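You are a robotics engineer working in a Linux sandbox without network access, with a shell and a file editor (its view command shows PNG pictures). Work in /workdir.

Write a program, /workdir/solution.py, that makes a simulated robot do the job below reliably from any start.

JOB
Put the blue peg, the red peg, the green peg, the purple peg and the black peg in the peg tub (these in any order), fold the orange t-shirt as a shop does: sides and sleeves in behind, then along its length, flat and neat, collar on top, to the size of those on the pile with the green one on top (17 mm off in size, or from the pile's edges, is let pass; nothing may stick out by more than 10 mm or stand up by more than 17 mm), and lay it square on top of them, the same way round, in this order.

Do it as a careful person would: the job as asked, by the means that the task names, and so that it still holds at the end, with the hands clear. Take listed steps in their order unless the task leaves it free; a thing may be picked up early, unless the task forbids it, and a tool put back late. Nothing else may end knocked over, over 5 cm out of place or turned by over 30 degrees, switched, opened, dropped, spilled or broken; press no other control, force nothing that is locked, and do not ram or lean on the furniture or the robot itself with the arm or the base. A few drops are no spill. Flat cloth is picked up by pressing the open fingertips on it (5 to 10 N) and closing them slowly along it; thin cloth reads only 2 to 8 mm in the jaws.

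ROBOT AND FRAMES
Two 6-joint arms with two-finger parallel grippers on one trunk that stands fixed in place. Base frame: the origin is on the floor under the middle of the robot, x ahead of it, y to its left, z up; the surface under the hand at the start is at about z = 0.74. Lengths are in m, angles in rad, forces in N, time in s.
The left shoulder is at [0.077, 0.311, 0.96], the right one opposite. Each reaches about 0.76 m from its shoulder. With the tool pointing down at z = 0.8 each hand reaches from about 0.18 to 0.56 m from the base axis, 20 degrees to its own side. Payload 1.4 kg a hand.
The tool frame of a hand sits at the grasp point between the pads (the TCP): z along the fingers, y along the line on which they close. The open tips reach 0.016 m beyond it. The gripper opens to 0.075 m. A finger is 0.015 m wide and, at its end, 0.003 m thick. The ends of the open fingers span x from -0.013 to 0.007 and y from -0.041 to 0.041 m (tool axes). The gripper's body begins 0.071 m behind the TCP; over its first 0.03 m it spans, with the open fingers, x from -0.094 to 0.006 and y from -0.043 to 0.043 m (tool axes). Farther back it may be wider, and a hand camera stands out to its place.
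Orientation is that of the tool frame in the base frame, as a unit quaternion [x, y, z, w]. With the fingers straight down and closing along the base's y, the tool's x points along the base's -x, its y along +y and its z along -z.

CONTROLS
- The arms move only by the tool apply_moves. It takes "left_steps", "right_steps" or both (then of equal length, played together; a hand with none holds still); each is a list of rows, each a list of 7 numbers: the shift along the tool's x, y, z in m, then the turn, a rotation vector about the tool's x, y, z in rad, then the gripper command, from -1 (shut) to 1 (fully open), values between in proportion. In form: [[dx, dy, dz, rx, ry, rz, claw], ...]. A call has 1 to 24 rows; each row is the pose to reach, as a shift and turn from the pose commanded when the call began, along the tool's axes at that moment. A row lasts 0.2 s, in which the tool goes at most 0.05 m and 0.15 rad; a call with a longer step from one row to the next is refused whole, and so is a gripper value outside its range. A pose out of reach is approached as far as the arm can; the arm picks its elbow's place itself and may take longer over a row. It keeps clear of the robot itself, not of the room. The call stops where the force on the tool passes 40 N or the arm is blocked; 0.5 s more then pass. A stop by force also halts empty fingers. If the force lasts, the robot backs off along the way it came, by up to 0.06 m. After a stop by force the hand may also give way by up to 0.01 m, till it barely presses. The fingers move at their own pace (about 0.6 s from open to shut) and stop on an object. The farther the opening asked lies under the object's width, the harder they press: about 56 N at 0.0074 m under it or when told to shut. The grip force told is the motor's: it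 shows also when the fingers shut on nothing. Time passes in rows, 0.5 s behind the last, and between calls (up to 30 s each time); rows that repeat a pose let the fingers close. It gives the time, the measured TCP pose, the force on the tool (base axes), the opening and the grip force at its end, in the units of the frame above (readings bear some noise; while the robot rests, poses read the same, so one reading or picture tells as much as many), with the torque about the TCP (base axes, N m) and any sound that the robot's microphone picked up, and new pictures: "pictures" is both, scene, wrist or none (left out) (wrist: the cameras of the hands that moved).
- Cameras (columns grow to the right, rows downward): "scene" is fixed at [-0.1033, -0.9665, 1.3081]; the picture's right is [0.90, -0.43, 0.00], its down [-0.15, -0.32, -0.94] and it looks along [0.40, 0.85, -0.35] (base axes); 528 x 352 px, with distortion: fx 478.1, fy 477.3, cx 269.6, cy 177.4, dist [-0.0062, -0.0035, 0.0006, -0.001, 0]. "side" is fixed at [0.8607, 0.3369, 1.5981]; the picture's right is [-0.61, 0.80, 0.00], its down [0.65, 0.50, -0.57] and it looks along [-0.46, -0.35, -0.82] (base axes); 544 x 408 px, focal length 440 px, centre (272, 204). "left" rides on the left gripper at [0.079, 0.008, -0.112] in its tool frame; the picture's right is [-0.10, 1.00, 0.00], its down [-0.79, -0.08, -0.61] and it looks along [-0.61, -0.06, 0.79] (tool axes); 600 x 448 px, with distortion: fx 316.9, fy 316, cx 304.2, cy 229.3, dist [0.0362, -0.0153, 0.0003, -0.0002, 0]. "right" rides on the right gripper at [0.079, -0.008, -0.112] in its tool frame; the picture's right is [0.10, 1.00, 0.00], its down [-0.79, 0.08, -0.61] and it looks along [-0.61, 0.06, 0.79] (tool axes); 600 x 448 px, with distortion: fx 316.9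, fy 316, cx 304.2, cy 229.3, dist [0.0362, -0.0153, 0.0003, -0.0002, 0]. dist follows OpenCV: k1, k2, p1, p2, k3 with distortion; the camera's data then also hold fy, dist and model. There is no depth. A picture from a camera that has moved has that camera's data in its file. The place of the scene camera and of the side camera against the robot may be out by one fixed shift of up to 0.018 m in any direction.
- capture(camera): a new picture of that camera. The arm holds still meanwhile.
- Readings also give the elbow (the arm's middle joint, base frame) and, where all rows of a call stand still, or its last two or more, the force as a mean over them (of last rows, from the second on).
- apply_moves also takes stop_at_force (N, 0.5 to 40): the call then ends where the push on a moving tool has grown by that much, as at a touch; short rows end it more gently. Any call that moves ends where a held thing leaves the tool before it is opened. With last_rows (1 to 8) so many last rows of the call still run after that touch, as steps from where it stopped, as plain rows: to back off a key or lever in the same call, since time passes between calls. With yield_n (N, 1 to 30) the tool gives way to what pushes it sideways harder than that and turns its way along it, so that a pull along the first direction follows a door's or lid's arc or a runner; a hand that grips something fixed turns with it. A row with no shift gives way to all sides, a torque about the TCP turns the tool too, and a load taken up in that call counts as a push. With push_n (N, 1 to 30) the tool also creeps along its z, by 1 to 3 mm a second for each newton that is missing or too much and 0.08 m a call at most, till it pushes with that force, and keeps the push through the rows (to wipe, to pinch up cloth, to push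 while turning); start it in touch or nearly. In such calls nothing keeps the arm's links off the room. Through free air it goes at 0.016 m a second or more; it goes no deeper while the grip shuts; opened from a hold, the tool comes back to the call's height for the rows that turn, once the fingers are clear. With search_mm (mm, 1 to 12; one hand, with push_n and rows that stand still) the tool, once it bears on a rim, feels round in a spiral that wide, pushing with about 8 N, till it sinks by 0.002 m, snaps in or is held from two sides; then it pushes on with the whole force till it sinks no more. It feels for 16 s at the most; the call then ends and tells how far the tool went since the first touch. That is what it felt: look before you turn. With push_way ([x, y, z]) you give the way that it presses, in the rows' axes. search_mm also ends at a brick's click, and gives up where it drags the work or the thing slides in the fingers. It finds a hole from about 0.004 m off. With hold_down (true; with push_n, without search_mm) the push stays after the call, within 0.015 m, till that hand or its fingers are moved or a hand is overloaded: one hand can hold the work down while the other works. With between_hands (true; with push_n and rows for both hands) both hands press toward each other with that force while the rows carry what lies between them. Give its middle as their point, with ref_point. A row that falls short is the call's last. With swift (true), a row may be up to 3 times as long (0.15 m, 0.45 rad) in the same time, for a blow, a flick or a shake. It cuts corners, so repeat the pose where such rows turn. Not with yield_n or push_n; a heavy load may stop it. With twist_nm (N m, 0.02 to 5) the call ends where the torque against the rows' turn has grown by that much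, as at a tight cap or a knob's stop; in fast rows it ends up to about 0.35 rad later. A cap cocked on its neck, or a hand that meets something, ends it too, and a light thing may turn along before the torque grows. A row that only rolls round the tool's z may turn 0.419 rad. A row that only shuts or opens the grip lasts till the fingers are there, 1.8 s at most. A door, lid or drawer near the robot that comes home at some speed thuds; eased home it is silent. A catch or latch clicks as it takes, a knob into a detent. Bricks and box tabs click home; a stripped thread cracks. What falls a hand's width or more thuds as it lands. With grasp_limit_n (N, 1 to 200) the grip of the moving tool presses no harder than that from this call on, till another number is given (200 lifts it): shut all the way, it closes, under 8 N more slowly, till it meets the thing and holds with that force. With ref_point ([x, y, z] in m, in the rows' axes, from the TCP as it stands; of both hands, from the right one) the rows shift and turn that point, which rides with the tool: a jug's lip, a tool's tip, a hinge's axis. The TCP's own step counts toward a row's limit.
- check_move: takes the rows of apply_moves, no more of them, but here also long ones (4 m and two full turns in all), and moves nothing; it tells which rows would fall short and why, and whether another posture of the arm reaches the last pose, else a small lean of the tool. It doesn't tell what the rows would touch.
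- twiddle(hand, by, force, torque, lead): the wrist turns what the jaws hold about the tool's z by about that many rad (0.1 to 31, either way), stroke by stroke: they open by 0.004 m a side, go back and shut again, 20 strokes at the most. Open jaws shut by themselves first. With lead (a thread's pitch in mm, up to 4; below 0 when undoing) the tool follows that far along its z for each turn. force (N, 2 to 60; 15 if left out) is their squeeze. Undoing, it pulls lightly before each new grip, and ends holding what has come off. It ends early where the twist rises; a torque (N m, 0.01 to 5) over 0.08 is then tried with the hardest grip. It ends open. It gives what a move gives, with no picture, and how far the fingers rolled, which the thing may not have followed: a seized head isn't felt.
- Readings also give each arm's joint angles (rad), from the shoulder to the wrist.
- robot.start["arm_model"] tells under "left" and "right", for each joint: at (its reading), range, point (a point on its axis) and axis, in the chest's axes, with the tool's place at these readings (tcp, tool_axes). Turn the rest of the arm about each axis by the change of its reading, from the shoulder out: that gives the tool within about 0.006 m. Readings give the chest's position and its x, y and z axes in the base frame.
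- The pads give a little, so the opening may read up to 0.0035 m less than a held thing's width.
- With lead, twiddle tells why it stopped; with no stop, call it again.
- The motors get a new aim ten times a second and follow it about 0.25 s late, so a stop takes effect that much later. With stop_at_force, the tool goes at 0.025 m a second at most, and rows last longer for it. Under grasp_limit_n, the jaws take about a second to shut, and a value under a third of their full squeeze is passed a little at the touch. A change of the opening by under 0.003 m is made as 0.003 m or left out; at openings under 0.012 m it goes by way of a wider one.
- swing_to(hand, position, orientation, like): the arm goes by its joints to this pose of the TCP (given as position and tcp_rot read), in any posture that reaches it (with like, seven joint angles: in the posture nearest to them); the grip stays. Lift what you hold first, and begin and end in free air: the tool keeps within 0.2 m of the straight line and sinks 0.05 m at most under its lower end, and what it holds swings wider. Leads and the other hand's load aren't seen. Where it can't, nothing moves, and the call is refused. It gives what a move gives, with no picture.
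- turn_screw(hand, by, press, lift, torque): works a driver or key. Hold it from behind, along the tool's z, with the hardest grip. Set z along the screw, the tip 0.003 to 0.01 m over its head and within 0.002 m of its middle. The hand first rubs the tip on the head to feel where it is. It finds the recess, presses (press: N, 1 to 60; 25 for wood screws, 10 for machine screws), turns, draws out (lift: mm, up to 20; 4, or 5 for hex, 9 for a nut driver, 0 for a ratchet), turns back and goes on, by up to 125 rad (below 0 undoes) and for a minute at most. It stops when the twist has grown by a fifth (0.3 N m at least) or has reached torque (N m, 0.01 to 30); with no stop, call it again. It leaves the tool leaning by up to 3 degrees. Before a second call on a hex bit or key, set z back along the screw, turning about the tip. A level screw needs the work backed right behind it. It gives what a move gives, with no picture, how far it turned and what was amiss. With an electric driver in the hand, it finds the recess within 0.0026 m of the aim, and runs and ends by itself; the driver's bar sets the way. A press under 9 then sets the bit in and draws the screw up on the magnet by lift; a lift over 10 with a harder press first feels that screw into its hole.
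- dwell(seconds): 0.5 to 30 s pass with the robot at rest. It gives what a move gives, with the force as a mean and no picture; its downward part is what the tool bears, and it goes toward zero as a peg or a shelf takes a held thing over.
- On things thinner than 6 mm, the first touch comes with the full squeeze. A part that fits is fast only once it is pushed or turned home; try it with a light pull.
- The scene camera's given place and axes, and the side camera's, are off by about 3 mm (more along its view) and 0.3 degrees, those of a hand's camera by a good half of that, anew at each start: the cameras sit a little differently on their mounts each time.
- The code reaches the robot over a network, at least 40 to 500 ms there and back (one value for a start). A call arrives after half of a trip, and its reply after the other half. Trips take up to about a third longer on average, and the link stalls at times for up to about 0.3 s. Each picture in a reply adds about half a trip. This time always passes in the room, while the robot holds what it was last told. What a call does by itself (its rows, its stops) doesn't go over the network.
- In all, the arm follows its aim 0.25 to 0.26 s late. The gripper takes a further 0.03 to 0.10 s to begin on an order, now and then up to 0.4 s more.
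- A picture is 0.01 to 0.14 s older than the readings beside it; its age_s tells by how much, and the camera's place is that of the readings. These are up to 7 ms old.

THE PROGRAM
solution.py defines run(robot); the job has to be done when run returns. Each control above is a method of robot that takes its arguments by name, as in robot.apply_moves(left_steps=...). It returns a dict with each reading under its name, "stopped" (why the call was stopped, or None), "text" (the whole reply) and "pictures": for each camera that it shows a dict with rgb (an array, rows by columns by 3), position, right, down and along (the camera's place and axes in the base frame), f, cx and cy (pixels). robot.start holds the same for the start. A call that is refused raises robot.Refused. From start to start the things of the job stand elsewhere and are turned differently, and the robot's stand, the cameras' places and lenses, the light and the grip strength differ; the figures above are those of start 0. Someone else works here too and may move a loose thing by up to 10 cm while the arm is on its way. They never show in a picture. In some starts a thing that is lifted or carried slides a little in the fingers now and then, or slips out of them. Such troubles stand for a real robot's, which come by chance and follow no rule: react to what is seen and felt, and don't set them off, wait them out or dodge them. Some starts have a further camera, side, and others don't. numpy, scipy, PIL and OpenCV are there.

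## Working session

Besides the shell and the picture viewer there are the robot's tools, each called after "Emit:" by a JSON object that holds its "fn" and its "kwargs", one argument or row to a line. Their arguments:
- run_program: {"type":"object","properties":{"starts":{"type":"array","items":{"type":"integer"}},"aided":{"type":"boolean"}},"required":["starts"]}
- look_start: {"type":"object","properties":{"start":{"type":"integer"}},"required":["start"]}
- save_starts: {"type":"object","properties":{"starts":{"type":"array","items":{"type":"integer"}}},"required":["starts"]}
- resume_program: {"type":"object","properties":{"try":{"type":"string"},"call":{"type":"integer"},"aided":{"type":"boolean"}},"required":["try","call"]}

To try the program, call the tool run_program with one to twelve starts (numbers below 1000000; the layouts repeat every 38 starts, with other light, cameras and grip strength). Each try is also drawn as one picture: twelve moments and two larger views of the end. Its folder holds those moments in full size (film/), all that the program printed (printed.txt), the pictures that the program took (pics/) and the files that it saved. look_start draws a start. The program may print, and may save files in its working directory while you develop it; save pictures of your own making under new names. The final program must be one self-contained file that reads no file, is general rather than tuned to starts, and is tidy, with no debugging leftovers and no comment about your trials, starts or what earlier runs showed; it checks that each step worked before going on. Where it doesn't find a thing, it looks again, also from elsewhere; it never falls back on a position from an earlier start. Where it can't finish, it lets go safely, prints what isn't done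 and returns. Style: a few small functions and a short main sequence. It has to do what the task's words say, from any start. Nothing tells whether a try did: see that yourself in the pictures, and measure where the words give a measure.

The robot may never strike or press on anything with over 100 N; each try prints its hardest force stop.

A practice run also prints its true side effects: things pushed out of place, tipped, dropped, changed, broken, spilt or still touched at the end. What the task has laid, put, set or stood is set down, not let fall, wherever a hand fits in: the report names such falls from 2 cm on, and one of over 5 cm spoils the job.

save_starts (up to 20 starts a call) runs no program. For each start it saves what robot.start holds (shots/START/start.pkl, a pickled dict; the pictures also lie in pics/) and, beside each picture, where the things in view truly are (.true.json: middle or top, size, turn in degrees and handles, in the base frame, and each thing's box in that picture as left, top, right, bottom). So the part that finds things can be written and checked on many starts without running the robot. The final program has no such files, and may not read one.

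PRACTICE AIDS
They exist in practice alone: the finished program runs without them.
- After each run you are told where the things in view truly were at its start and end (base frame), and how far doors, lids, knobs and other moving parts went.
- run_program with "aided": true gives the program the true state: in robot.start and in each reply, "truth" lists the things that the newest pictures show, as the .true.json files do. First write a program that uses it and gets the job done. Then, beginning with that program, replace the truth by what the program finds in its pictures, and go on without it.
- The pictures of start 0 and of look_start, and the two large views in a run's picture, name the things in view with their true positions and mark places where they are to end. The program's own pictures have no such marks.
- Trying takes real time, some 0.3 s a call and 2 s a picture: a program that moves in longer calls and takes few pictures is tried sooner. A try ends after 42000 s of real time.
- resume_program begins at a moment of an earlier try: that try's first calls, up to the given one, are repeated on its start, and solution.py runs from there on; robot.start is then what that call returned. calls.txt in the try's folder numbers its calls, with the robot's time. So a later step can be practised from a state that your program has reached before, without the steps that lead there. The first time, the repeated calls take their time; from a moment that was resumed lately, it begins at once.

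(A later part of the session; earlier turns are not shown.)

```bash
cd /workdir; ls; ls dev src old; cat build.sh; wc -l src/*; cat src/a_arm.py
```

```text
build.sh
dev
old
pics
runs
shots
solution.py
src
start0
dev:
a.png
b.png
b1.py
b2.py
b3.py
b4.py
base.py
c1.py
c2.py
c3.py
c4.py
c5.py
cal.pkl
cal.py
dry.py
e1.py
e2.py
fake.py
fit.py
fk.sh
geo.py
h1.py
h2.py
h3.py
h4.py
h5.py
h6.py
h7.py
h8.py
h9.py
half.npy
hand_left.npy
hand_right.npy
harness.py
homes.pkl
kin.py
kin0.py
lay.py
ld.py
lib0.py
m.py
mont.py
o.png
p1.py
p10.py
p11.py
p11b.py
p12.py
p2.py
p3.py
p4.py
p5.py
p6.py
p7.py
p8.py
p9.py
plot.py
ps.py
q1.py
q2.py
q3.py
q4.py
q5.py
r1.py
r2.py
r3.py
r4.py
r5.py
r6.py
r7.py
r8.py
r9.py
replay.py
scene0.png
side0.png
side1.png
src_007
t1.py
t2.py
t3.py
t4.py
t5.py
t6.py
t7.py
t8.py
v.py
v1.py
v2.py
v3.py
v4.py
v5.py
v6.py
v7.py
w1.py
w2.py
x1.py
x10.py
x11.py
x12.py
x13.py
x2.py
x3.py
x4.py
x5.py
x6.py
x7.py
x8.py
x9.py
x_common.py
y1.py
y10.py
y11.py
y12.py
y13.py
y2.py
y2b.py
y3.py
y4.py
y5.py
y6.py
y7.py
y8.py
y9.py
z1.py
z2.py
z3.py
z4.py
z5.py
z6.py
z7.py
z8.py

old:
016
017
019
020
022
023
a_arm.py
b_see.py
c_cloth.py
c_pegs.py

src:
a_arm.py
b_see.py
c_cloth.py
c_pegs.py
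d_main.py
# dev build: sh build.sh x11
(cat src/a_arm.py src/b_see.py src/c_pegs.py src/c_cloth.py; sed 's/^def run(/def job(/' src/d_main.py; cat dev/harness.py dev/$1.py) > solution.py
  341 src/a_arm.py
  275 src/b_see.py
  607 src/c_cloth.py
  170 src/c_pegs.py
   23 src/d_main.py
 1416 total
from contextlib import suppress
from functools import cached_property
from itertools import product, takewhile

import cv2
import numpy as np
from scipy.optimize import least_squares
from scipy.spatial import cKDTree
from scipy.spatial.transform import Rotation

rad = np.radians
UP = np.array([0.0, 0.0, 1.0])
TABLE = 0.74
TRAVEL = 0.85                                   # fingertips at this height clear everything on the table
OPEN = 0.075
TIP = np.array([-0.003, 0.0, 0.016])            # middle of the fingertips, from the TCP
EYE = np.array([0.082, 0.0, -0.128])            # hand camera, from the fingertips
WRIST = np.array([-0.041, 0.0, -0.1823])        # where the last two axes meet, from the fingertips
HAND = np.array([EYE, [0.045, 0, -0.14], WRIST, [0, 0.055, -0.1], [0, -0.055, -0.1], [-0.08, 0.04, -0.1], [-0.08, -0.04, -0.1]])
BULK = np.array([0.028, 0.015, 0.045, 0.018, 0.018, 0.018, 0.018])     # radii of balls round the hand's points
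LINKS = 0.264, 0.2522, 0.0739                   # upper arm, forearm and wrist
CROOK = 0.2402                                  # the elbow's reading when the arm is straight
JOINTS = [0, 1, 3, 4, 5, 6]                     # the readings that belong to real joints
DEAD_BAND = rad([0.3, 1.25, 1.05, 1.25, 0.75, 1.05])   # how far friction makes each joint trail
STIFFNESS = np.array([80.0, 80.0, 80.0, 10.0, 10.0, 10.0])


class Failed(Exception):
    """A step that cannot be finished."""


# ---------------------------------------------------------------- geometry

def rot(v):
    return cv2.Rodrigues(np.asarray(v, float))[0]


def rotvec(R):
    return Rotation.from_matrix(R).as_rotvec()


def heading(a):
    return np.array([np.cos(a), np.sin(a), 0.0])


def angle(v):
    return np.arctan2(v[1], v[0])


def wrap(a, period=2 * np.pi):
    return (a + period / 2) % period - period / 2


def at(p, z):
    return np.array([p[0], p[1], z])


def blend(R0, R1, share):
    return R0 @ rot(share * rotvec(R0.T @ R1))


def pointing(yaw, tilt=0.0, side=0.0, spin=0.0):
    """Fingers down, closing across the heading yaw. Tilt swings the tips along it, side to its left,
    and spin turns the hand to the left about its fingers."""
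    return rot(yaw * UP) @ rot([side, 0, 0]) @ rot([0, -tilt, 0]) @ rot(spin * UP) @ np.diag([-1.0, 1.0, -1.0])


def placed(pose, points, z=TABLE):
    """Points given in the frame of a pose (x, y, yaw), in the base frame."""
    points = np.asarray(points, float)
    return at(pose, z) + points[..., :1] * heading(pose[2]) + points[..., 1:2] * heading(pose[2] + np.pi / 2)


def local(pose, points):
    """Base points in the frame of a pose: along its heading, and to the left of it."""
    d = np.asarray(points)[..., :2] - np.asarray(pose[:2])
    return np.stack([d @ heading(pose[2])[:2], d @ heading(pose[2] + np.pi / 2)[:2]], -1)


def box_distance(points, pose, size, top):
    """How far points are from a box that stands on the table."""
    beyond = np.c_[np.abs(local(pose, points)) - np.asarray(size) / 2, points[:, 2] - top]
    return np.linalg.norm(np.maximum(beyond, 0), axis=1)


# ---------------------------------------------------------------- arms

class Arm:
    """Kinematics and planning of one arm. Poses are those of the fingertips; planned steps wait in a queue."""

    def __init__(self, start, name, obstacles):
        model, chest = start["arm_model"][name], np.array(start["chest position"])
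        self.name, self.side, self.obstacles = name, 1 if name == "left" else -1, obstacles
        self.home = np.array(model["at"])[JOINTS]
        self.limits = np.array(model["range"])[JOINTS]
        self.limits[2] = 0.3, 2.9
        self.points = np.array(model["point"])[JOINTS] + chest
        self.axes = np.array(model["axis"])[JOINTS]
        self.axes /= np.linalg.norm(self.axes, axis=1, keepdims=True)
        self.tcp = np.array(model["tcp"]) + chest
        self.frame = Rotation.from_matrix(np.array(model["tool_axes"]).T).as_matrix()
        self.errors, self.shift = np.zeros(15), np.zeros(3)
        self.usual = self.solve(at(self.points[0] + [0.36, 0, 0], TABLE), pointing(0))
        self.white = table_colour(start["pictures"][name]["rgb"])
        self.read(start)
        self.sync()
        self.gap = OPEN

    def read(self, reply):
        self.q = np.array(reply[self.name + "_joint angles"])[JOINTS]
        self.opening = reply[self.name + "_opening"]
        self.reading = (np.array(reply[self.name + "_position"]),
                        Rotation.from_quat(reply[self.name + "_tcp_rot"]).as_matrix())

    def sync(self):
        """Plans on from where the arm is."""
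        self.command, self.aim, self.wanted = self.reading, self.q, self.q
        self.trail, self.bias, self.queue = np.zeros(6), np.zeros(6), []

    def correct(self, errors):
        """Takes joint offsets (6), the camera's mount (6) and the fingertips' error in the usual posture (3)."""
        self.errors = errors
        self.shift = self.chain(self.usual)[0] - self.chain(self.usual + errors[:6])[0] + errors[12:]

    def chain(self, q):
        """Fingertip position and orientation as the robot reckons them, and how each joint raises the tips."""
        R, t, points, axes = np.eye(3), np.zeros(3), np.empty((6, 3)), np.empty((6, 3))
        for j in range(6):
            points[j], axes[j] = R @ self.points[j] + t, R @ self.axes[j]
            turn = rot(self.axes[j] * (q[j] - self.home[j]))
            t = t + R @ (self.points[j] - turn @ self.points[j])
            R = R @ turn
        tip = R @ (self.tcp + self.frame @ TIP) + t
        return tip, R @ self.frame, axes[:, 0] * (tip - points)[:, 1] - axes[:, 1] * (tip - points)[:, 0]

    def corrected(self, q):
        tip, R, _ = self.chain(q + self.errors[:6])
        return tip + self.shift, R

    def pose(self):
        return self.corrected(self.q)

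    def goal(self):
        return self.corrected(self.aim)

    def bearing(self, p):
        return angle(np.asarray(p)[:2] - self.points[0, :2])

    def span(self, p):
        return np.linalg.norm(np.asarray(p)[:2] - self.points[0, :2])

    def solve(self, p, R, margin=0.03):
        """Joint angles for a pose, or None if it is out of reach."""
        wrist, (upper, fore, last) = p - self.shift + R @ WRIST, LINKS
        waist = self.bearing(wrist)
        R = rot(-waist * UP) @ R
        pitch, sway = np.arctan2(R[0, 2], R[2, 2]) % (2 * np.pi), -np.arcsin(R[1, 2])
        out = self.span(wrist) - self.span(self.points[1]) - last * np.sin(pitch)
        up = wrist[2] - self.points[1, 2] - last * np.cos(pitch)
        elbow = np.arccos(np.clip((out ** 2 + up ** 2 - upper ** 2 - fore ** 2) / (2 * upper * fore), -1, 1))
        shoulder = np.arctan2(out, up) - np.arctan2(fore * np.sin(elbow), upper + fore * np.cos(elbow))
        roll = angle((rot([0, pitch, 0]) @ rot([sway, 0, 0])).T @ R[:, 0])
        waist, sway, roll = np.sign(self.axes[0, 2]) * np.array([waist, sway, roll])
        q = np.array([waist, shoulder, elbow + CROOK, pitch - shoulder - elbow - CROOK, sway + np.pi / 2, roll]) - self.errors[:6]
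        inside = (q > self.limits[:, 0] + margin) & (q < self.limits[:, 1] - margin)
        return q if inside.all() and elbow > 0.2 + 3 * margin else None

    def clear(self, p, R):
        """Whether the hand's body and camera keep off the table, the trunk and the known things."""
        balls = p + HAND @ R.T
        gaps = [box_distance(balls, *box) for box in self.obstacles.values()]
        return (np.min([balls[:, 2] - TABLE, *gaps], 0) > BULK).all()

    def reaches(self, p, R):
        return self.solve(p, R, margin=0.08) is not None and self.clear(p, R)

    def step(self, p, R, gap=None, press=0.0):
        """Plans one step; at either end of its reach the hand leans as it needs."""
        for lean in rad(sorted(range(30, -31, -2), key=abs)):
            q = self.solve(p, rot(lean * heading(self.bearing(p) - np.pi / 2)) @ R, margin=0.05)
            if q is not None:
                self.aim = q
                return self.stay(1, gap, press)
        raise Failed(f"the place {np.round(p, 2)} is out of the {self.name} arm's reach")

    def stay(self, count=1, gap=None, press=0.0):
        self.gap = self.gap if gap is None else gap
        self.queue += [(self.aim, self.gap, press)] * count
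        return self

    def line(self, p, R=None, gap=None, press=0.0, pace=0.03):
        """Plans a straight line from the last planned pose."""
        p0, R0 = self.goal()
        turn = rotvec(R0.T @ (R0 if R is None else R))
        count = int(max(np.linalg.norm(p - p0) / pace, np.linalg.norm(turn) / 0.11) - 0.01) + 1
        for s in np.arange(1, count + 1) / count:
            self.step(p0 + s * (p - p0), R0 @ rot(s * turn), gap, press)
        return self

    def swing(self, p, R, gap=None, pace=0.04):
        """Plans a way through joint space that neither sags nor comes near the trunk."""
        q0, q1, p0 = self.aim, self.solve(p, R), self.goal()[0]
        if q1 is None:
            return self.step(p, R)
        self.bias = np.zeros(6)
        count = int(max(np.linalg.norm(p - p0), np.abs(q1 - q0).max() * 0.3) / pace) + 1
        for s in np.arange(1, count) / count:
            self.aim = q0 + s * (q1 - q0)
            tip, frame = self.goal()
            tip[2] = max(tip[2], p0[2] + s * (p[2] - p0[2]))
            places = [tip + out * heading(self.bearing(tip)) for out in np.arange(0, 0.15, 0.005)]
            places = [c for c in places if self.clear(c, frame)][:1]
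            if places and self.solve(places[0], frame) is not None:
                self.aim = self.solve(places[0], frame)
            self.stay(1, gap)
        return self.step(p, R, gap)

    def above(self, p, R):
        """A place over p at travelling height, drawn back or out as far as the arm needs."""
        places = [at(p, max(p[2], TRAVEL)) + out * heading(self.bearing(p)) for out in sorted(np.arange(-0.1, 0.1, 0.01), key=abs)]
        return next((c for c in places if self.reaches(c, R)), p)

    def trim(self):
        """Changes the joints' lead so that those that came to rest off their aim go on to it, or back."""
        error, lead = self.aim - self.q, DEAD_BAND * self.trail + self.bias
        pull = self.aim + lead - self.q
        off = np.abs(error) > rad([0.1, 0.15, 0.15, 0.3, 0.3, 0.6])
        lead = np.where(off, np.where(error * pull > 0, lead + error, -0.6 * pull), lead)
        self.trail = np.where(off, np.sign(error), self.trail)
        self.bias = np.clip(lead - DEAD_BAND * self.trail, -rad(2), rad(2))
        return self.stay()

    def order(self, q, gap, press):
        """The TCP command for a step; it leads the joints by their friction and adds the wanted downward push."""
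        self.trail = np.clip(self.trail + (q - self.wanted) / rad(0.25), -1, 1)
        self.wanted = q
        lead = DEAD_BAND * self.trail + self.bias - press * self.chain(q)[2] / STIFFNESS
        tip, R, _ = self.chain(np.clip(q + lead, self.limits[:, 0] + 0.005, self.limits[:, 1] - 0.005))
        return tip - R @ TIP, R, 2 * gap / OPEN - 1


class Rig:
    """Both arms and their cameras."""

    def __init__(self, robot):
        self.robot, self.reply = robot, robot.start
        self.obstacles = {"trunk": ((0, 0, 0), (0.35, 1.04), 0.865), "shoulders": ((0, 0, 0), (0.24, 0.9), 1.05)}
        self.left, self.right = self.arms = [Arm(robot.start, name, self.obstacles) for name in ("left", "right")]

    def read(self, reply):
        self.reply = reply
        for arm in self.arms:
            arm.read(reply)
        return reply

    def rows(self, arms):
        """Empties the arms' queues into rows of commands, one for each arm, that are short enough to play."""
        rows = [[(*arm.command, None) for arm in arms]]
        for i in range(max(len(arm.queue) for arm in arms)):
            pairs = [(last, arm.order(*arm.queue[min(i, len(arm.queue) - 1)])) for arm, last in zip(arms, rows[-1])]
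            count = 1 + int(max(max(np.linalg.norm(b[0] - a[0]) / 0.049, np.linalg.norm(rotvec(a[1].T @ b[1])) / 0.148)
                                for a, b in pairs))
            for s in np.arange(1, count + 1) / count:
                rows.append([(a[0] + s * (b[0] - a[0]), blend(a[1], b[1], s), b[2]) for a, b in pairs])
        for arm in arms:
            arm.queue = []
        return rows[1:]

    def play(self):
        """Plays what is planned for both arms together; tells whether it ran to its end."""
        arms = [arm for arm in self.arms if arm.queue]
        rows = self.rows(arms) if arms else []
        while rows:
            part, rows, call = rows[:24], rows[24:], {}
            for k, arm in enumerate(arms):
                p0, R0 = arm.command
                call[arm.name + "_steps"] = [[*(R0.T @ (p - p0)).tolist(), *rotvec(R0.T @ R).tolist(), float(claw)]
                                             for p, R, claw in (row[k] for row in part)]
                arm.command = part[-1][k][:2]
            reply = self.read(self.robot.apply_moves(**call))
            astray = any(np.linalg.norm(arm.reading[0] - arm.command[0]) > 0.07 for arm in arms)
            if reply["stopped"] or "out of reach" in reply["text"] or astray:
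                self.anchor(self.arms if reply["stopped"] else arms)
                return False
        return True

    def anchor(self, arms):
        """After a move that fell short, makes the pose that was reached the commanded one."""
        reply = self.reply
        for arm in arms:
            arm.sync()
        for arm in arms:
            with suppress(self.robot.Refused):
                self.read(self.robot.swing_to(hand=arm.name, position=reply[arm.name + "_position"],
                                              orientation=reply[arm.name + "_tcp_rot"], like=reply[arm.name + "_joint angles"]))

    def settle(self, *arms, within=0.002):
        """Plays the plan and works off what friction has left of the way, with the hands in free air."""
        done = self.play()
        for _ in range(3):
            for arm in arms:
                if done and np.linalg.norm(arm.pose()[0] - arm.goal()[0]) > within:
                    arm.trim()
            done = done and self.play()
        return done

    def go(self, arm, p, R, gap=None):
        """Takes the hand to a pose by a way that clears the things on the table."""
        for _ in range(2):
            if arm.goal()[0][2] < TABLE + 0.025:
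                arm.line(arm.goal()[0] + 0.03 * UP)
            if arm.goal()[0][2] < TRAVEL - 0.01:
                arm.line(arm.above(*arm.goal()), pace=0.04)
            arm.swing(arm.above(p, R), R, gap)
            if p[2] < TRAVEL:
                arm.line(p)
            if not self.play() or np.abs(arm.q - arm.aim).max() < rad(4):
                return
            note(self, "ASTRAY", np.degrees(arm.q - arm.aim))
            self.anchor([arm])

    def park(self, arm):
        place = np.array([0.28, 0.3 if arm is self.left else -0.42, 1.0])
        if np.linalg.norm(arm.goal()[0] - place) > 0.01:
            self.go(arm, place, pointing(0, rad(5)), OPEN)

    def look(self, arm):
        return Picture(self.robot.capture(camera=arm.name)["pictures"][arm.name], arm)

    def overlook(self, arm, target, height, yaw, gap=None):
        """A picture of a place from as straight above as the arm can, the picture's down about along yaw.
        With a thing in the hand the elbow stays well bent, where its reading can be trusted."""
        out, bent = arm.bearing(target), rad(55) * (arm.gap == 0 and gap is None)
        ways = product(np.arange(-0.2, 0.5, 0.025), (0, 0.3, 0.6), height * np.array([1, 0.94, 0.88, 0.8]))
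        for back, share, high in sorted(ways, key=lambda w: abs(w[0]) + 0.2 * w[1] - 2.5 * w[2]):
            R = rot(-np.arctan2(back, high) * heading(out + np.pi / 2)) @ pointing(yaw + share * wrap(out - yaw), rad(-22))
            p = at(target, TABLE + high) - back * heading(out) - R @ EYE
            if arm.reaches(p, R) and arm.solve(p, R)[2] > bent:
                self.go(arm, p, R, gap)
                break
        return self.look(arm)
```

```bash
cd /workdir; cat src/b_see.py
```

```text
# ---------------------------------------------------------------- seeing

def table_colour(rgb, known=None):
    """The colour of the bright plain surfaces in a picture, or the known one if it shows few of them."""
    pixels = rgb[::3, ::3].reshape(-1, 3).astype(np.float32) + 1
    plain = pixels[(pixels.min(1) > 0.66 * pixels.max(1)) & (pixels.mean(1) > (60 if known is None else 0.6 * known.mean()))]
    if known is not None and len(plain) < 0.1 * len(pixels):
        return known
    return np.median(plain[plain.sum(1) > 0.85 * np.percentile(plain.sum(1), 90)], 0)


class Picture:
    """A picture of a hand camera. Its place follows the arm's calibration."""

    def __init__(self, data, arm):
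        self.arm, self.q = arm, arm.q
        self.colour = cv2.GaussianBlur(data["rgb"].astype(np.float32), (0, 0), 0.8) / table_colour(data["rgb"], arm.white)
        self.K = np.array([[data["f"], 0, data["cx"]], [0, data.get("fy", data["f"]), data["cy"]], [0, 0, 1.0]])
        self.dist = np.array(data.get("dist", np.zeros(5)), float)
        tip, R = arm.chain(self.q)[:2]
        self.mount = R.T @ (data["position"] - tip), R.T @ np.array([data["right"], data["down"], data["along"]]).T

    def place(self):
        tip, R = self.arm.corrected(self.q)[:2]
        return tip + R @ (self.mount[0] + self.arm.errors[6:9]), R @ rot(self.arm.errors[9:12]) @ self.mount[1]

    def rays(self, pixels):
        if not len(pixels):
            return np.zeros((0, 3))
        flat = cv2.undistortPoints(np.asarray(pixels, float).reshape(-1, 1, 2), self.K, self.dist)[:, 0]
        rays = np.c_[flat, np.ones(len(flat))]
        return rays / np.linalg.norm(rays, axis=1, keepdims=True)

    def ground(self, pixels, z):
        """Where the pixels' rays meet the height z."""
        c, R = self.place()
        d = self.rays(pixels) @ R.T
        return c + d * ((z - c[2]) / np.minimum(d[:, 2], -1e-3))[:, None]

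    def sample(self, image, points):
        """An image's values at a grid of base points; NaN where these are not seen."""
        c, R = self.place()
        seen = (points - c) @ R
        flat = seen[..., :2] / np.maximum(seen[..., 2:], 1e-4)
        r2 = np.minimum((flat ** 2).sum(-1, keepdims=True), 3)
        xy = flat * (1 + self.dist[0] * r2 + self.dist[1] * r2 ** 2) * self.K.diagonal()[:2] + self.K[:2, 2]
        xy = np.clip(xy, -9, 2000).astype(np.float32)
        return cv2.remap(np.where(self.hidden, np.nan, image).astype(np.float32), xy[..., 0], xy[..., 1],
                         cv2.INTER_LINEAR, borderValue=np.nan)

    @cached_property
    def dark(self):
        _, saturation, value = self.hsv
        return (value < 0.2) | ((value < 0.38) & (saturation < 0.45))

    @cached_property
    def hidden(self):
        """The robot's own dark parts, with what they mirror between them, and the picture's border."""
        labels = cv2.connectedComponents(self.dark.astype(np.uint8))[1]
        own = np.isin(labels, labels[-1][labels[-1] > 0]).astype(np.uint8)
        own = cv2.morphologyEx(own, cv2.MORPH_CLOSE, np.ones((1, 85)))
        own[[0, -1]] = own[:, [0, -1]] = 1
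        return cv2.dilate(own, np.ones((7, 7))) > 0

    @cached_property
    def hsv(self):
        return np.moveaxis(cv2.cvtColor(self.colour, cv2.COLOR_RGB2HSV), -1, 0)

    def mask(self, name):
        hue, saturation, value = self.hsv
        if name == "black":
            found = self.dark & (saturation < 0.6) & ~self.hidden
        else:
            middle, reach, least = HUES[name]
            found = (np.abs(wrap(hue - middle, 360)) < reach) & (saturation > least) & (saturation * value > 0.09)
        return cv2.morphologyEx(found.astype(np.uint8), cv2.MORPH_OPEN, np.ones((3, 3)))

    def blobs(self, name, least=100):
        """For each patch of a colour, the pixels of its outline that are seen steeply and not hidden."""
        found, across = [], np.arange(-4, 5.01, 0.5)
        for c in cv2.findContours(self.mask(name), cv2.RETR_EXTERNAL, cv2.CHAIN_APPROX_NONE)[0]:
            if cv2.contourArea(c) < least:
                continue
            t = (np.roll(c, -3, 0) - np.roll(c, 3, 0))[:, 0]
            keep = ~self.hidden[c[:, 0, 1], c[:, 0, 0]] & t.any(1)
            keep &= (self.rays(c[:, 0]) @ self.place()[1].T)[:, 2] < -0.4
            if keep.sum() < 12:
                continue
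            c, n = c[keep, 0], (np.c_[-t[:, 1], t[:, 0]] / np.linalg.norm(t + 1e-6, axis=1, keepdims=True))[keep]
            xy = (c[:, None] + n[:, None] * across[:, None]).astype(np.float32)
            v = cv2.remap(self.colour, xy[..., 0], xy[..., 1], cv2.INTER_LINEAR, borderMode=cv2.BORDER_REPLICATE)
            if name != "black":
                v = v - v.mean(2, keepdims=True)
            step = v[:, :1] - v[:, -1:]
            share = np.clip(((v - v[:, -1:]) * step).sum(2) / ((step ** 2).sum(2) + 1e-6), 0, 1)
            found.append(c + n * (across[0] - 0.25 + 0.5 * share.sum(1, keepdims=True)))
        return found

    @cached_property
    def cloth(self):
        """The outline of the orange shirt, as pixels."""
        return np.vstack([np.zeros((0, 2))] + self.blobs("orange", 1500))


HUES = {"orange": (23, 11, 0.5), "yellow": (52, 14, 0.5), "green": (135, 45, 0.2),
        "red": (355, 14, 0.5), "blue": (215, 28, 0.4), "purple": (280, 32, 0.3)}


CORNERS = np.array([[0.5, 0.5], [0.5, -0.5], [-0.5, -0.5], [-0.5, 0.5]])
PEG, TUB, RIM = np.array([0.076, 0.022]), np.array([0.123, 0.123]), TABLE + 0.06


def hull(pixels):
    """Those of an outline's pixels that lie on its convex hull."""
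    return pixels[nearest_side(pixels, cv2.convexHull(pixels.astype(np.float32))[:, 0])[1] < 1.5]


def fit_box(pic, pixels, heights, size=None):
    """Pose (x, y, yaw along its length) and size of a box that fills an outline between some heights."""
    layers = np.array([pic.ground(pixels, z)[:, :2] for z in heights])
    (x, y), sides, turn = cv2.minAreaRect((layers.mean(0) * 1000).astype(np.float32))
    guess = np.array([x / 1000, y / 1000, rad(turn + 90 * (sides[0] < sides[1])), max(sides) / 1000, min(sides) / 1000])

    def misfit(v):
        return (np.abs(local(v, layers)) - (v[3:] if size is None else np.array(size)) / 2).max(2).min(0)

    best = guess
    for scale in (0.006, 0.0015):
        best = least_squares(lambda v: np.r_[misfit(v), (v - guess) * [0.05, 0.05, 0, 0.05, 0.05]], best, loss="cauchy", f_scale=scale,
                             x_scale=[1, 1, 10, 1, 1]).x
    return best[:3], best[3:], np.median(np.abs(misfit(best)))


# The shirt's outline as it lies open: distance from the hem, and from the middle line.
HALF = np.array([[0.0, 0.166], [0.267, 0.166], [0.2505, 0.2045], [0.3444, 0.2615], [0.4028, 0.1653],
                 [0.4424, 0.0674], [0.4536, 0.0543], [0.4428, 0.0311], [0.439, 0.0]])
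OUTLINE = np.vstack([HALF, HALF[-2::-1] * [1, -1]])
CLOTH = TABLE + 0.002


def match_shirt(pics):
    """The rough pose (middle of the hem, heading to the collar) of the open shirt, and how well it fits."""
    cell = 0.005
    grid = np.stack(np.meshgrid(np.arange(-0.1, 1.2, cell), np.arange(-1.0, 0.6, cell), [CLOTH], indexing="ij"), -1)[:, :, 0]
    seen = np.sign(np.nansum([p.sample(2.0 * p.mask("orange") - 1, grid) for p in pics], 0)).astype(np.float32)
    best = 0, None
    for yaw in rad(np.arange(-40, 41, 4)):
        inside = np.zeros((160, 160), np.uint8)
        cv2.fillPoly(inside, [np.int32(placed((0.2, 0.4, yaw), OUTLINE)[:, 1::-1] / cell)], 1)
        template = 2.0 * inside - cv2.dilate(inside, np.ones((17, 17)))
        _, score, _, (col, row) = cv2.minMaxLoc(cv2.matchTemplate(seen, template.astype(np.float32), cv2.TM_CCORR))
        if score / np.abs(template).sum() > best[0]:
            best = score / np.abs(template).sum(), np.r_[grid[row, col, :2] + [0.2, 0.4], yaw]
    return best[::-1]


def nearest_side(points, polygon):
    """For each point, the index of the nearest side of a polygon and the distance to it."""
    d = np.roll(polygon, -1, 0) - polygon
    t = np.clip(((points[:, None] - polygon) * d).sum(2) / (d * d).sum(1), 0, 1)
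    gap = np.linalg.norm(points[:, None] - polygon - t[..., None] * d, axis=2)
    return gap.argmin(1), gap.min(1)


def calibrate(arm, pics, shirt):
    """Fits an arm's errors and the open shirt's pose to the outlines in that arm's pictures."""
    spread = np.r_[rad([1.0, 0.8, 1.3, 2.5, 2.0, 2.5]), [0.002] * 3, rad([0.3] * 3), [0.003] * 3]

    def misfit(x, views):
        arm.correct(x[3:])
        corners, out = placed(x[:3], OUTLINE, CLOTH), []
        for pic, rays, sides in views:
            c, R = pic.place()
            n = np.cross(corners - c, np.roll(corners, -1, 0) - c)
            out.append(pic.K[0, 0] * ((n / np.linalg.norm(n, axis=1, keepdims=True))[sides] * (rays @ R.T)).sum(1))
        return np.concatenate(out)

    def cost(x, views, scale):
        e = misfit(x, views)
        return np.r_[0.3 * e / (1 + (e / scale) ** 2) ** 0.3, (x[:3] - shirt) / 0.1, x[3:] / spread]

    x = np.r_[shirt, arm.errors]
    for scale in (20, 8, 3, 1.5, 1.5):
        views = []
        for pic in pics:
            points = local(x[:3], pic.ground(pic.cloth[::6], CLOTH))
            sides, gap = nearest_side(points, OUTLINE)
            views.append((pic, pic.rays(pic.cloth[::6][gap < 0.06]), sides[gap < 0.06]))
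        if sum(len(v[1]) for v in views) < 30:
            raise Failed("too little of the shirt is seen")
        x = least_squares(cost, x, args=(views, scale), x_scale=0.01, max_nfev=6).x
    return x[:3], np.median(np.abs(misfit(x, views)))


def align(known, points, pose, step=0.04):
    """The pose near a guess at which a known part of the shirt's outline lies on the seen points."""
    if min(len(known), len(points)) < 30:
        raise Failed("too little of the shirt is seen")
    tree, middle = cKDTree(points[:, :2]), known.mean(0)
    known, best = known[::len(known) // 200 + 1] - middle, np.r_[placed(pose, middle)[:2], pose[2]]
    moves = np.array(list(product((0, -1, 1, -2, 2), repeat=3))) * [1, 1, 2.5]
    while step > 0.0005:
        best = min(best + step * moves, key=lambda x: np.minimum(tree.query(placed(x, known)[:, :2])[0], step + 0.006).mean())
        step /= 2
    return np.r_[placed(best, -middle)[:2], best[2]]


def merged(first, second, pose):
    """Two views of one outline near a pose, each moved half way to the other."""
    other = align(local(pose, second), first, pose, 0.005)
    return placed((pose + other) / 2, np.vstack([local(other, first), local(pose, second)]))


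def frame_round(points, yaw):
    """The pose of the box with a given heading that encloses an outline, and the box's size."""
    low, high = np.percentile(local((0, 0, yaw), points), [1, 99], axis=0)
    return np.r_[placed((0, 0, yaw), (low + high) / 2)[:2], yaw], high - low


def median(values):
    if len(values) < 3:
        raise Failed("an edge of the shirt is not where it should be")
    return np.median(values)


def edge_at(outline, u, side):
    """How far from the middle line an outline lies on one side, about u along it."""
    v = side * outline[np.abs(outline[:, 0] - u) < 0.025, 1]
    return median(v[v > 0.04])


def table_edge(pic, shirt):
    """The x up to which the table is seen to go on in front of the hem."""
    x = shirt[0] - np.arange(0.015, 0.2, 0.002)
    grid = np.stack(np.meshgrid(x, shirt[1] + np.arange(-0.08, 0.08, 0.005), [TABLE]), -1)[:, :, 0]
    light = np.nan_to_num(pic.sample(pic.colour.mean(2), grid))
    ends = np.abs(light[:, 4:] - light[:, :-4]) > 0.07 * light[:, :-4]
    ends[:, -1] = True
    return np.median(x[ends.argmax(1)[light[:, 0] > 0]]) if light[:, 0].any() else x[0]


def see_pile(pic):
    """Pose (middle, heading to the collar) of the green shirt, or None; its print lies away from the collar."""
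    for pixels in sorted(pic.blobs("green", 1500), key=len, reverse=True):
        pose, size, error = fit_box(pic, pixels, TABLE + np.array([0.028, 0.036]))
        spots = np.stack(np.meshgrid(np.linspace(-0.4, 0.4, 60) * size[0], np.linspace(-0.35, 0.35, 30) * size[1]), -1)
        printed = pic.sample(pic.colour[..., 0] > 0.6, placed(pose, spots, TABLE + 0.04)) > 0.5
        if np.abs(size - [0.207, 0.176]).max() < 0.022 and error < 0.004 and printed.any():
            return frame_round(pic.ground(pixels, TABLE + 0.032), wrap(pose[2] + np.pi * (spots[printed, 0].mean() > 0)))[0]
    return None


def see_peg(pic, colour):
    """Pose (middle, heading along it) of a peg that lies on the table, or None."""
    found = []
    for pixels in pic.blobs(colour, 120):
        if np.ptp(pic.ground(pixels, TABLE), axis=0).max() < 0.13:
            pose, size, error = fit_box(pic, hull(pixels), TABLE + np.array([0.002, 0.008, 0.015]))
            around = pic.sample(pic.hsv[2], placed(pose, CORNERS[None] * (PEG + 0.03)))
            if (np.abs(size - PEG) < [0.016, 0.011]).all() and pose[0] > 0.13 and (around > 0.4).sum() > 1 + (colour == "black"):
                found.append((np.abs(size - PEG).sum() + error, pose))
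    return min(found, key=lambda f: f[0])[1] if found else None


def see_tub(pic):
    """Pose of the yellow tub, or None."""
    patches = [b for b in pic.blobs("yellow", 300) if np.ptp(pic.ground(b, RIM), axis=0).max() > 0.04]
    if patches:
        pixels = np.vstack(patches)[::2]
        pose, _, error = fit_box(pic, pixels, np.linspace(TABLE + 0.004, RIM, 7), TUB)
        if error < 0.003 and np.ptp(local(pose, pic.ground(pixels, RIM)), axis=0).min() > 0.09:
            return pose
    return None
```

```bash
cd /workdir; cat src/c_pegs.py; cat src/d_main.py
```

```text
# ---------------------------------------------------------------- finding the things

def find_shirt(rig):
    """The pose of the open shirt; its outline also serves to calibrate both arms."""
    pics = []
    for place, yaw in (((0.42, -0.25), 90), ((0.45, -0.25), -70), ((0.45, 0.0), 70), ((0.55, -0.5), -90)):
        pics.append(rig.overlook(rig.right, place, 0.4, rad(yaw)))
        shirt, score = match_shirt(pics)
        if score > 0.55 and len(pics) > 1:
            break
    if score < 0.45:
        raise Failed("the orange t-shirt was not found")
    rig.obstacles["beyond the table"] = (0.5, shirt[1] + 1.22, 0), (2.0, 1.0), 2.0
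    views = {rig.right: ((0.0, -0.12, 0.3, -80), (0.32, -0.22, 0.23, -10), (0.36, 0.15, 0.28, 30), (0.03, 0.12, 0.24, 50)),
             rig.left: ((0.22, 0.05, 0.4, -90), (0.03, 0.14, 0.23, -60), (0.32, 0.2, 0.24, -40), (0.25, 0.15, 0.35, 20),
                        (0.03, 0.1, 0.3, -130))}
    for arm in (rig.right, rig.left):
        pics = [pic for pic in pics if pic.arm is arm]
        pics += [rig.overlook(arm, placed(shirt, (u, v)), height, rad(yaw)) for u, v, height, yaw in views[arm]]
        fitted, error = calibrate(arm, pics, shirt)
        note(rig, "found", arm.name, fitted, "err", error, "offs", np.degrees(arm.errors[:6]), arm.errors[6:9], arm.errors[12:])
        shirt = fitted if arm is rig.right else shirt
        rig.park(arm)
    return shirt


def search(rig, arm, name, see, places):
    """Looks over one place after another, and then again from another side, till a thing is seen."""
    for yaw, place in product((90, -30), places):
        found = see(rig.overlook(arm, place, 0.4, rad(yaw) * np.sign(arm.bearing(place) + 0.3)))
        if found is not None:
            return found
    raise Failed(f"the {name} was not found")


# ---------------------------------------------------------------- the pegs

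COLOURS = ["blue", "red", "green", "purple", "black"]
SLOTS = [(-0.02, 0), (0.02, 0), (-0.015, 1), (0.015, 1), (0.0, 2)]      # off the tub's middle, and the layer
LEFT = [(0.08, 0.35), (0.3, 0.36), (0.08, 0.5), (0.08, 0.15), (0.33, 0.52), (0.33, 0.15)]     # places to search, from the hem


def cheapest(options, fits, what):
    """The cheapest of some (cost, position, orientation) that fits."""
    for _, p, R in sorted(options, key=lambda o: o[0]):
        if fits(p, R):
            return p, R
    raise Failed(f"{what} is out of reach")


def mouth(p, R):
    """The place over the tub's rim from which the hand goes down to p."""
    return at(p, RIM + 0.02) - 0.008 * at(R[:, 2], 0)


def tub_pose(arm, tub, slot, axis=None):
    """The hand's pose for setting a peg, whose axis in the hand is given, down in a slot of the tub."""
    fingers = np.array([[x, y * (0.016 + 0.28 * s), -s] for s in np.arange(0, 0.09, 0.01) for x in (0.009, -0.01 - 0.9 * s) for y in (-1, 1)])
    options, out = [], arm.bearing(tub)
    for turn, tilt in product(rad(np.arange(-40, 41, 10)), rad(np.arange(0, 56, 5))):
        R = pointing(out + turn, tilt)
        slant = 0.0 if axis is None else abs(R[2] @ axis)
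        ends = np.outer([-1, 1], R[:, 0] * PEG[0] / 2 / np.linalg.norm(R[:2, 0]))
        for along, share, lift in product((0, 0.007, 0.014), (1, 0.7), (0, 0.008, 0.016, 0.03)):
            p = placed((*tub[:2], out + turn), (along, share * slot[0]), TABLE + 0.009 + 0.011 * slot[1] + 0.35 * slant * PEG[0] + lift)
            low = p + fingers @ R.T
            room = 0.058 - np.abs(local(tub, np.vstack([low[low[:, 2] < RIM], p + ends, mouth(p, R) + ends]))).max()
            if room > 0.003:
                options.append((lift + 0.03 * slant + 0.01 * abs(tilt - 0.3) + 0.005 * abs(turn) + 0.02 * (1 - share)
                                + 3 * max(0.013 - room, 0), p, R))
    return cheapest(options, lambda p, R: arm.reaches(p, R) and arm.reaches(mouth(p, R), R), "the tub")


def peg_pose(arm, peg, tilt):
    """The hand's pose for taking a peg across its width, with about the given tilt."""
    options = [(abs(t - tilt) + 2 * abs(side) + 0.1 * abs(wrap(yaw - arm.bearing(peg))), at(peg, TABLE + 0.006 + 0.005 * abs(t)), pointing(yaw, t, side))
               for yaw, t, side in product((peg[2], peg[2] + np.pi), rad(np.arange(-35, 41, 5)), rad(np.arange(-30, 31, 10)))]
    return cheapest(options, lambda p, R: arm.reaches(p, R) and arm.reaches(p + 0.024 * UP, R), "a peg")


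def take_peg(rig, arm, colour, peg, tilt):
    """Takes a peg after a close look; gives its axis in the hand, or None if it is not held."""
    for _ in range(3):
        R = peg_pose(arm, peg, tilt)[1]
        before, peg = peg, see_peg(rig.overlook(arm, peg, 0.235, angle(-R[:, 0])), colour)
        note(rig, colour, before, peg)
        if peg is None:
            return None
        if np.linalg.norm(peg[:2] - before[:2]) < 0.02:
            break
    p, R = peg_pose(arm, peg, tilt)
    rig.go(arm, p + 0.024 * UP, R, 0.046)
    rig.settle(arm, within=0.003)
    arm.line(p, pace=0.008).stay().stay(4, gap=0.0)
    rig.play()
    note(rig, "grip", arm=arm)
    arm.line(arm.goal()[0] + 0.025 * UP).line(arm.above(*arm.goal()))
    rig.play()
    return R.T @ heading(peg[2]) if 0.01 < arm.opening < 0.03 else None


def see_tub_again(rig, arm, tub, places):
    """The tub's pose from close by."""
    for _ in range(3):
        before, tub = tub, see_tub(rig.overlook(arm, tub, 0.27, arm.bearing(tub)))
        note(rig, "tub", before, tub, arm=arm)
        if tub is None:
            tub = search(rig, arm, "peg tub", see_tub, [before, *places])
        rig.obstacles["tub"] = tub, TUB, RIM
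        if np.linalg.norm(tub[:2] - before[:2]) < 0.025:
            break
    return tub


def put_peg(rig, arm, slot, axis, places):
    """Sets the held peg down in the tub; tells whether it stayed in the hand till then."""
    for attempt in range(3):
        tub = see_tub_again(rig, arm, rig.obstacles["tub"][0], places)
        p, R = tub_pose(arm, tub, (slot[0] / (1 + attempt), slot[1]), axis)
        if arm.opening < 0.01:
            return False
        arm.swing(arm.above(p, R), R).line(mouth(p, R))
        if rig.settle(arm, within=0.003):
            arm.line(p, pace=0.012).stay(2, press=2.5)
            rig.play()
        note(rig, "down", p, arm=arm)
        held, inside = arm.opening > 0.01, np.linalg.norm(arm.pose()[0] - p) < 0.022 + 0.008 * attempt
        if inside:
            arm.stay(4, gap=max(arm.opening, 0.015) + 0.014).line(p + 0.012 * UP, gap=arm.gap + 0.006)
        arm.line(mouth(p, R), R, pace=0.02).line(arm.above(p, R))
        rig.play()
        if inside:
            return held
    raise Failed("a peg could not be lowered into the tub")


def clear_pegs(rig, shirt):
    """Puts every peg that lies on the table in the tub."""
    arm, places = rig.left, placed(shirt, LEFT)
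    rig.obstacles["tub"] = search(rig, arm, "peg tub", see_tub, places[1:]), TUB, RIM
    left, known, tries = set(COLOURS), {}, dict.fromkeys(COLOURS, 0)

    def see_pegs(pic):
        eye = pic.place()[0]
        for colour, peg in ((colour, see_peg(pic, colour)) for colour in COLOURS):
            if peg is not None:
                sight = at(peg, TABLE) + np.outer([0, 0.02, 0.04], eye - at(peg, TABLE)) / (eye[2] - TABLE)
                if box_distance(sight, *rig.obstacles["tub"]).min() > 0.003:
                    known[colour] = peg
        return known or None

    while left:
        if not known:
            search(rig, arm, " and the ".join(f"{colour} peg" for colour in left), see_pegs, places)
        left |= set(known)
        tub, slot = rig.obstacles["tub"][0], SLOTS[-len(left)]
        colour = min(known, key=lambda c: (tries[c], -np.linalg.norm(known[c][:2] - tub[:2])))
        tries[colour] += 1
        if tries[colour] > 5:
            raise Failed(f"not in the tub: {', '.join(left)}")
        axis = take_peg(rig, arm, colour, known.pop(colour), np.arccos(-tub_pose(arm, tub, slot)[1][2, 2]) / tries[colour])
        if axis is not None and put_peg(rig, arm, slot, axis, places):
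            left.remove(colour)
        arm.gap = OPEN
        if not left:
            see_pegs(rig.overlook(arm, tub, 0.4, -np.pi / 2))
            left = set(known)
    rig.park(arm)


# ---------------------------------------------------------------- the job

def run(robot):
    rig = Rig(robot)
    to_do = ["put the pegs in the tub", "fold the t-shirt", "lay it square on the pile"]
    try:
        rig.park(rig.left)
        shirt = find_shirt(rig)
        clear_pegs(rig, shirt)
        to_do.pop(0)
        packet, edge = fold_shirt(rig, shirt)
        save(rig, "packet", packet=packet, edge=edge)
        to_do.pop(0)
        stack(rig, packet, edge)
    except (Failed, robot.Refused) as reason:
        note(rig, "NOT DONE", to_do, reason)
        print(f"Not done: {'; '.join(to_do)} ({reason}).")
    with suppress(Failed, robot.Refused):
        put_down(rig)
        for arm in rig.arms:
            rig.park(arm)
```

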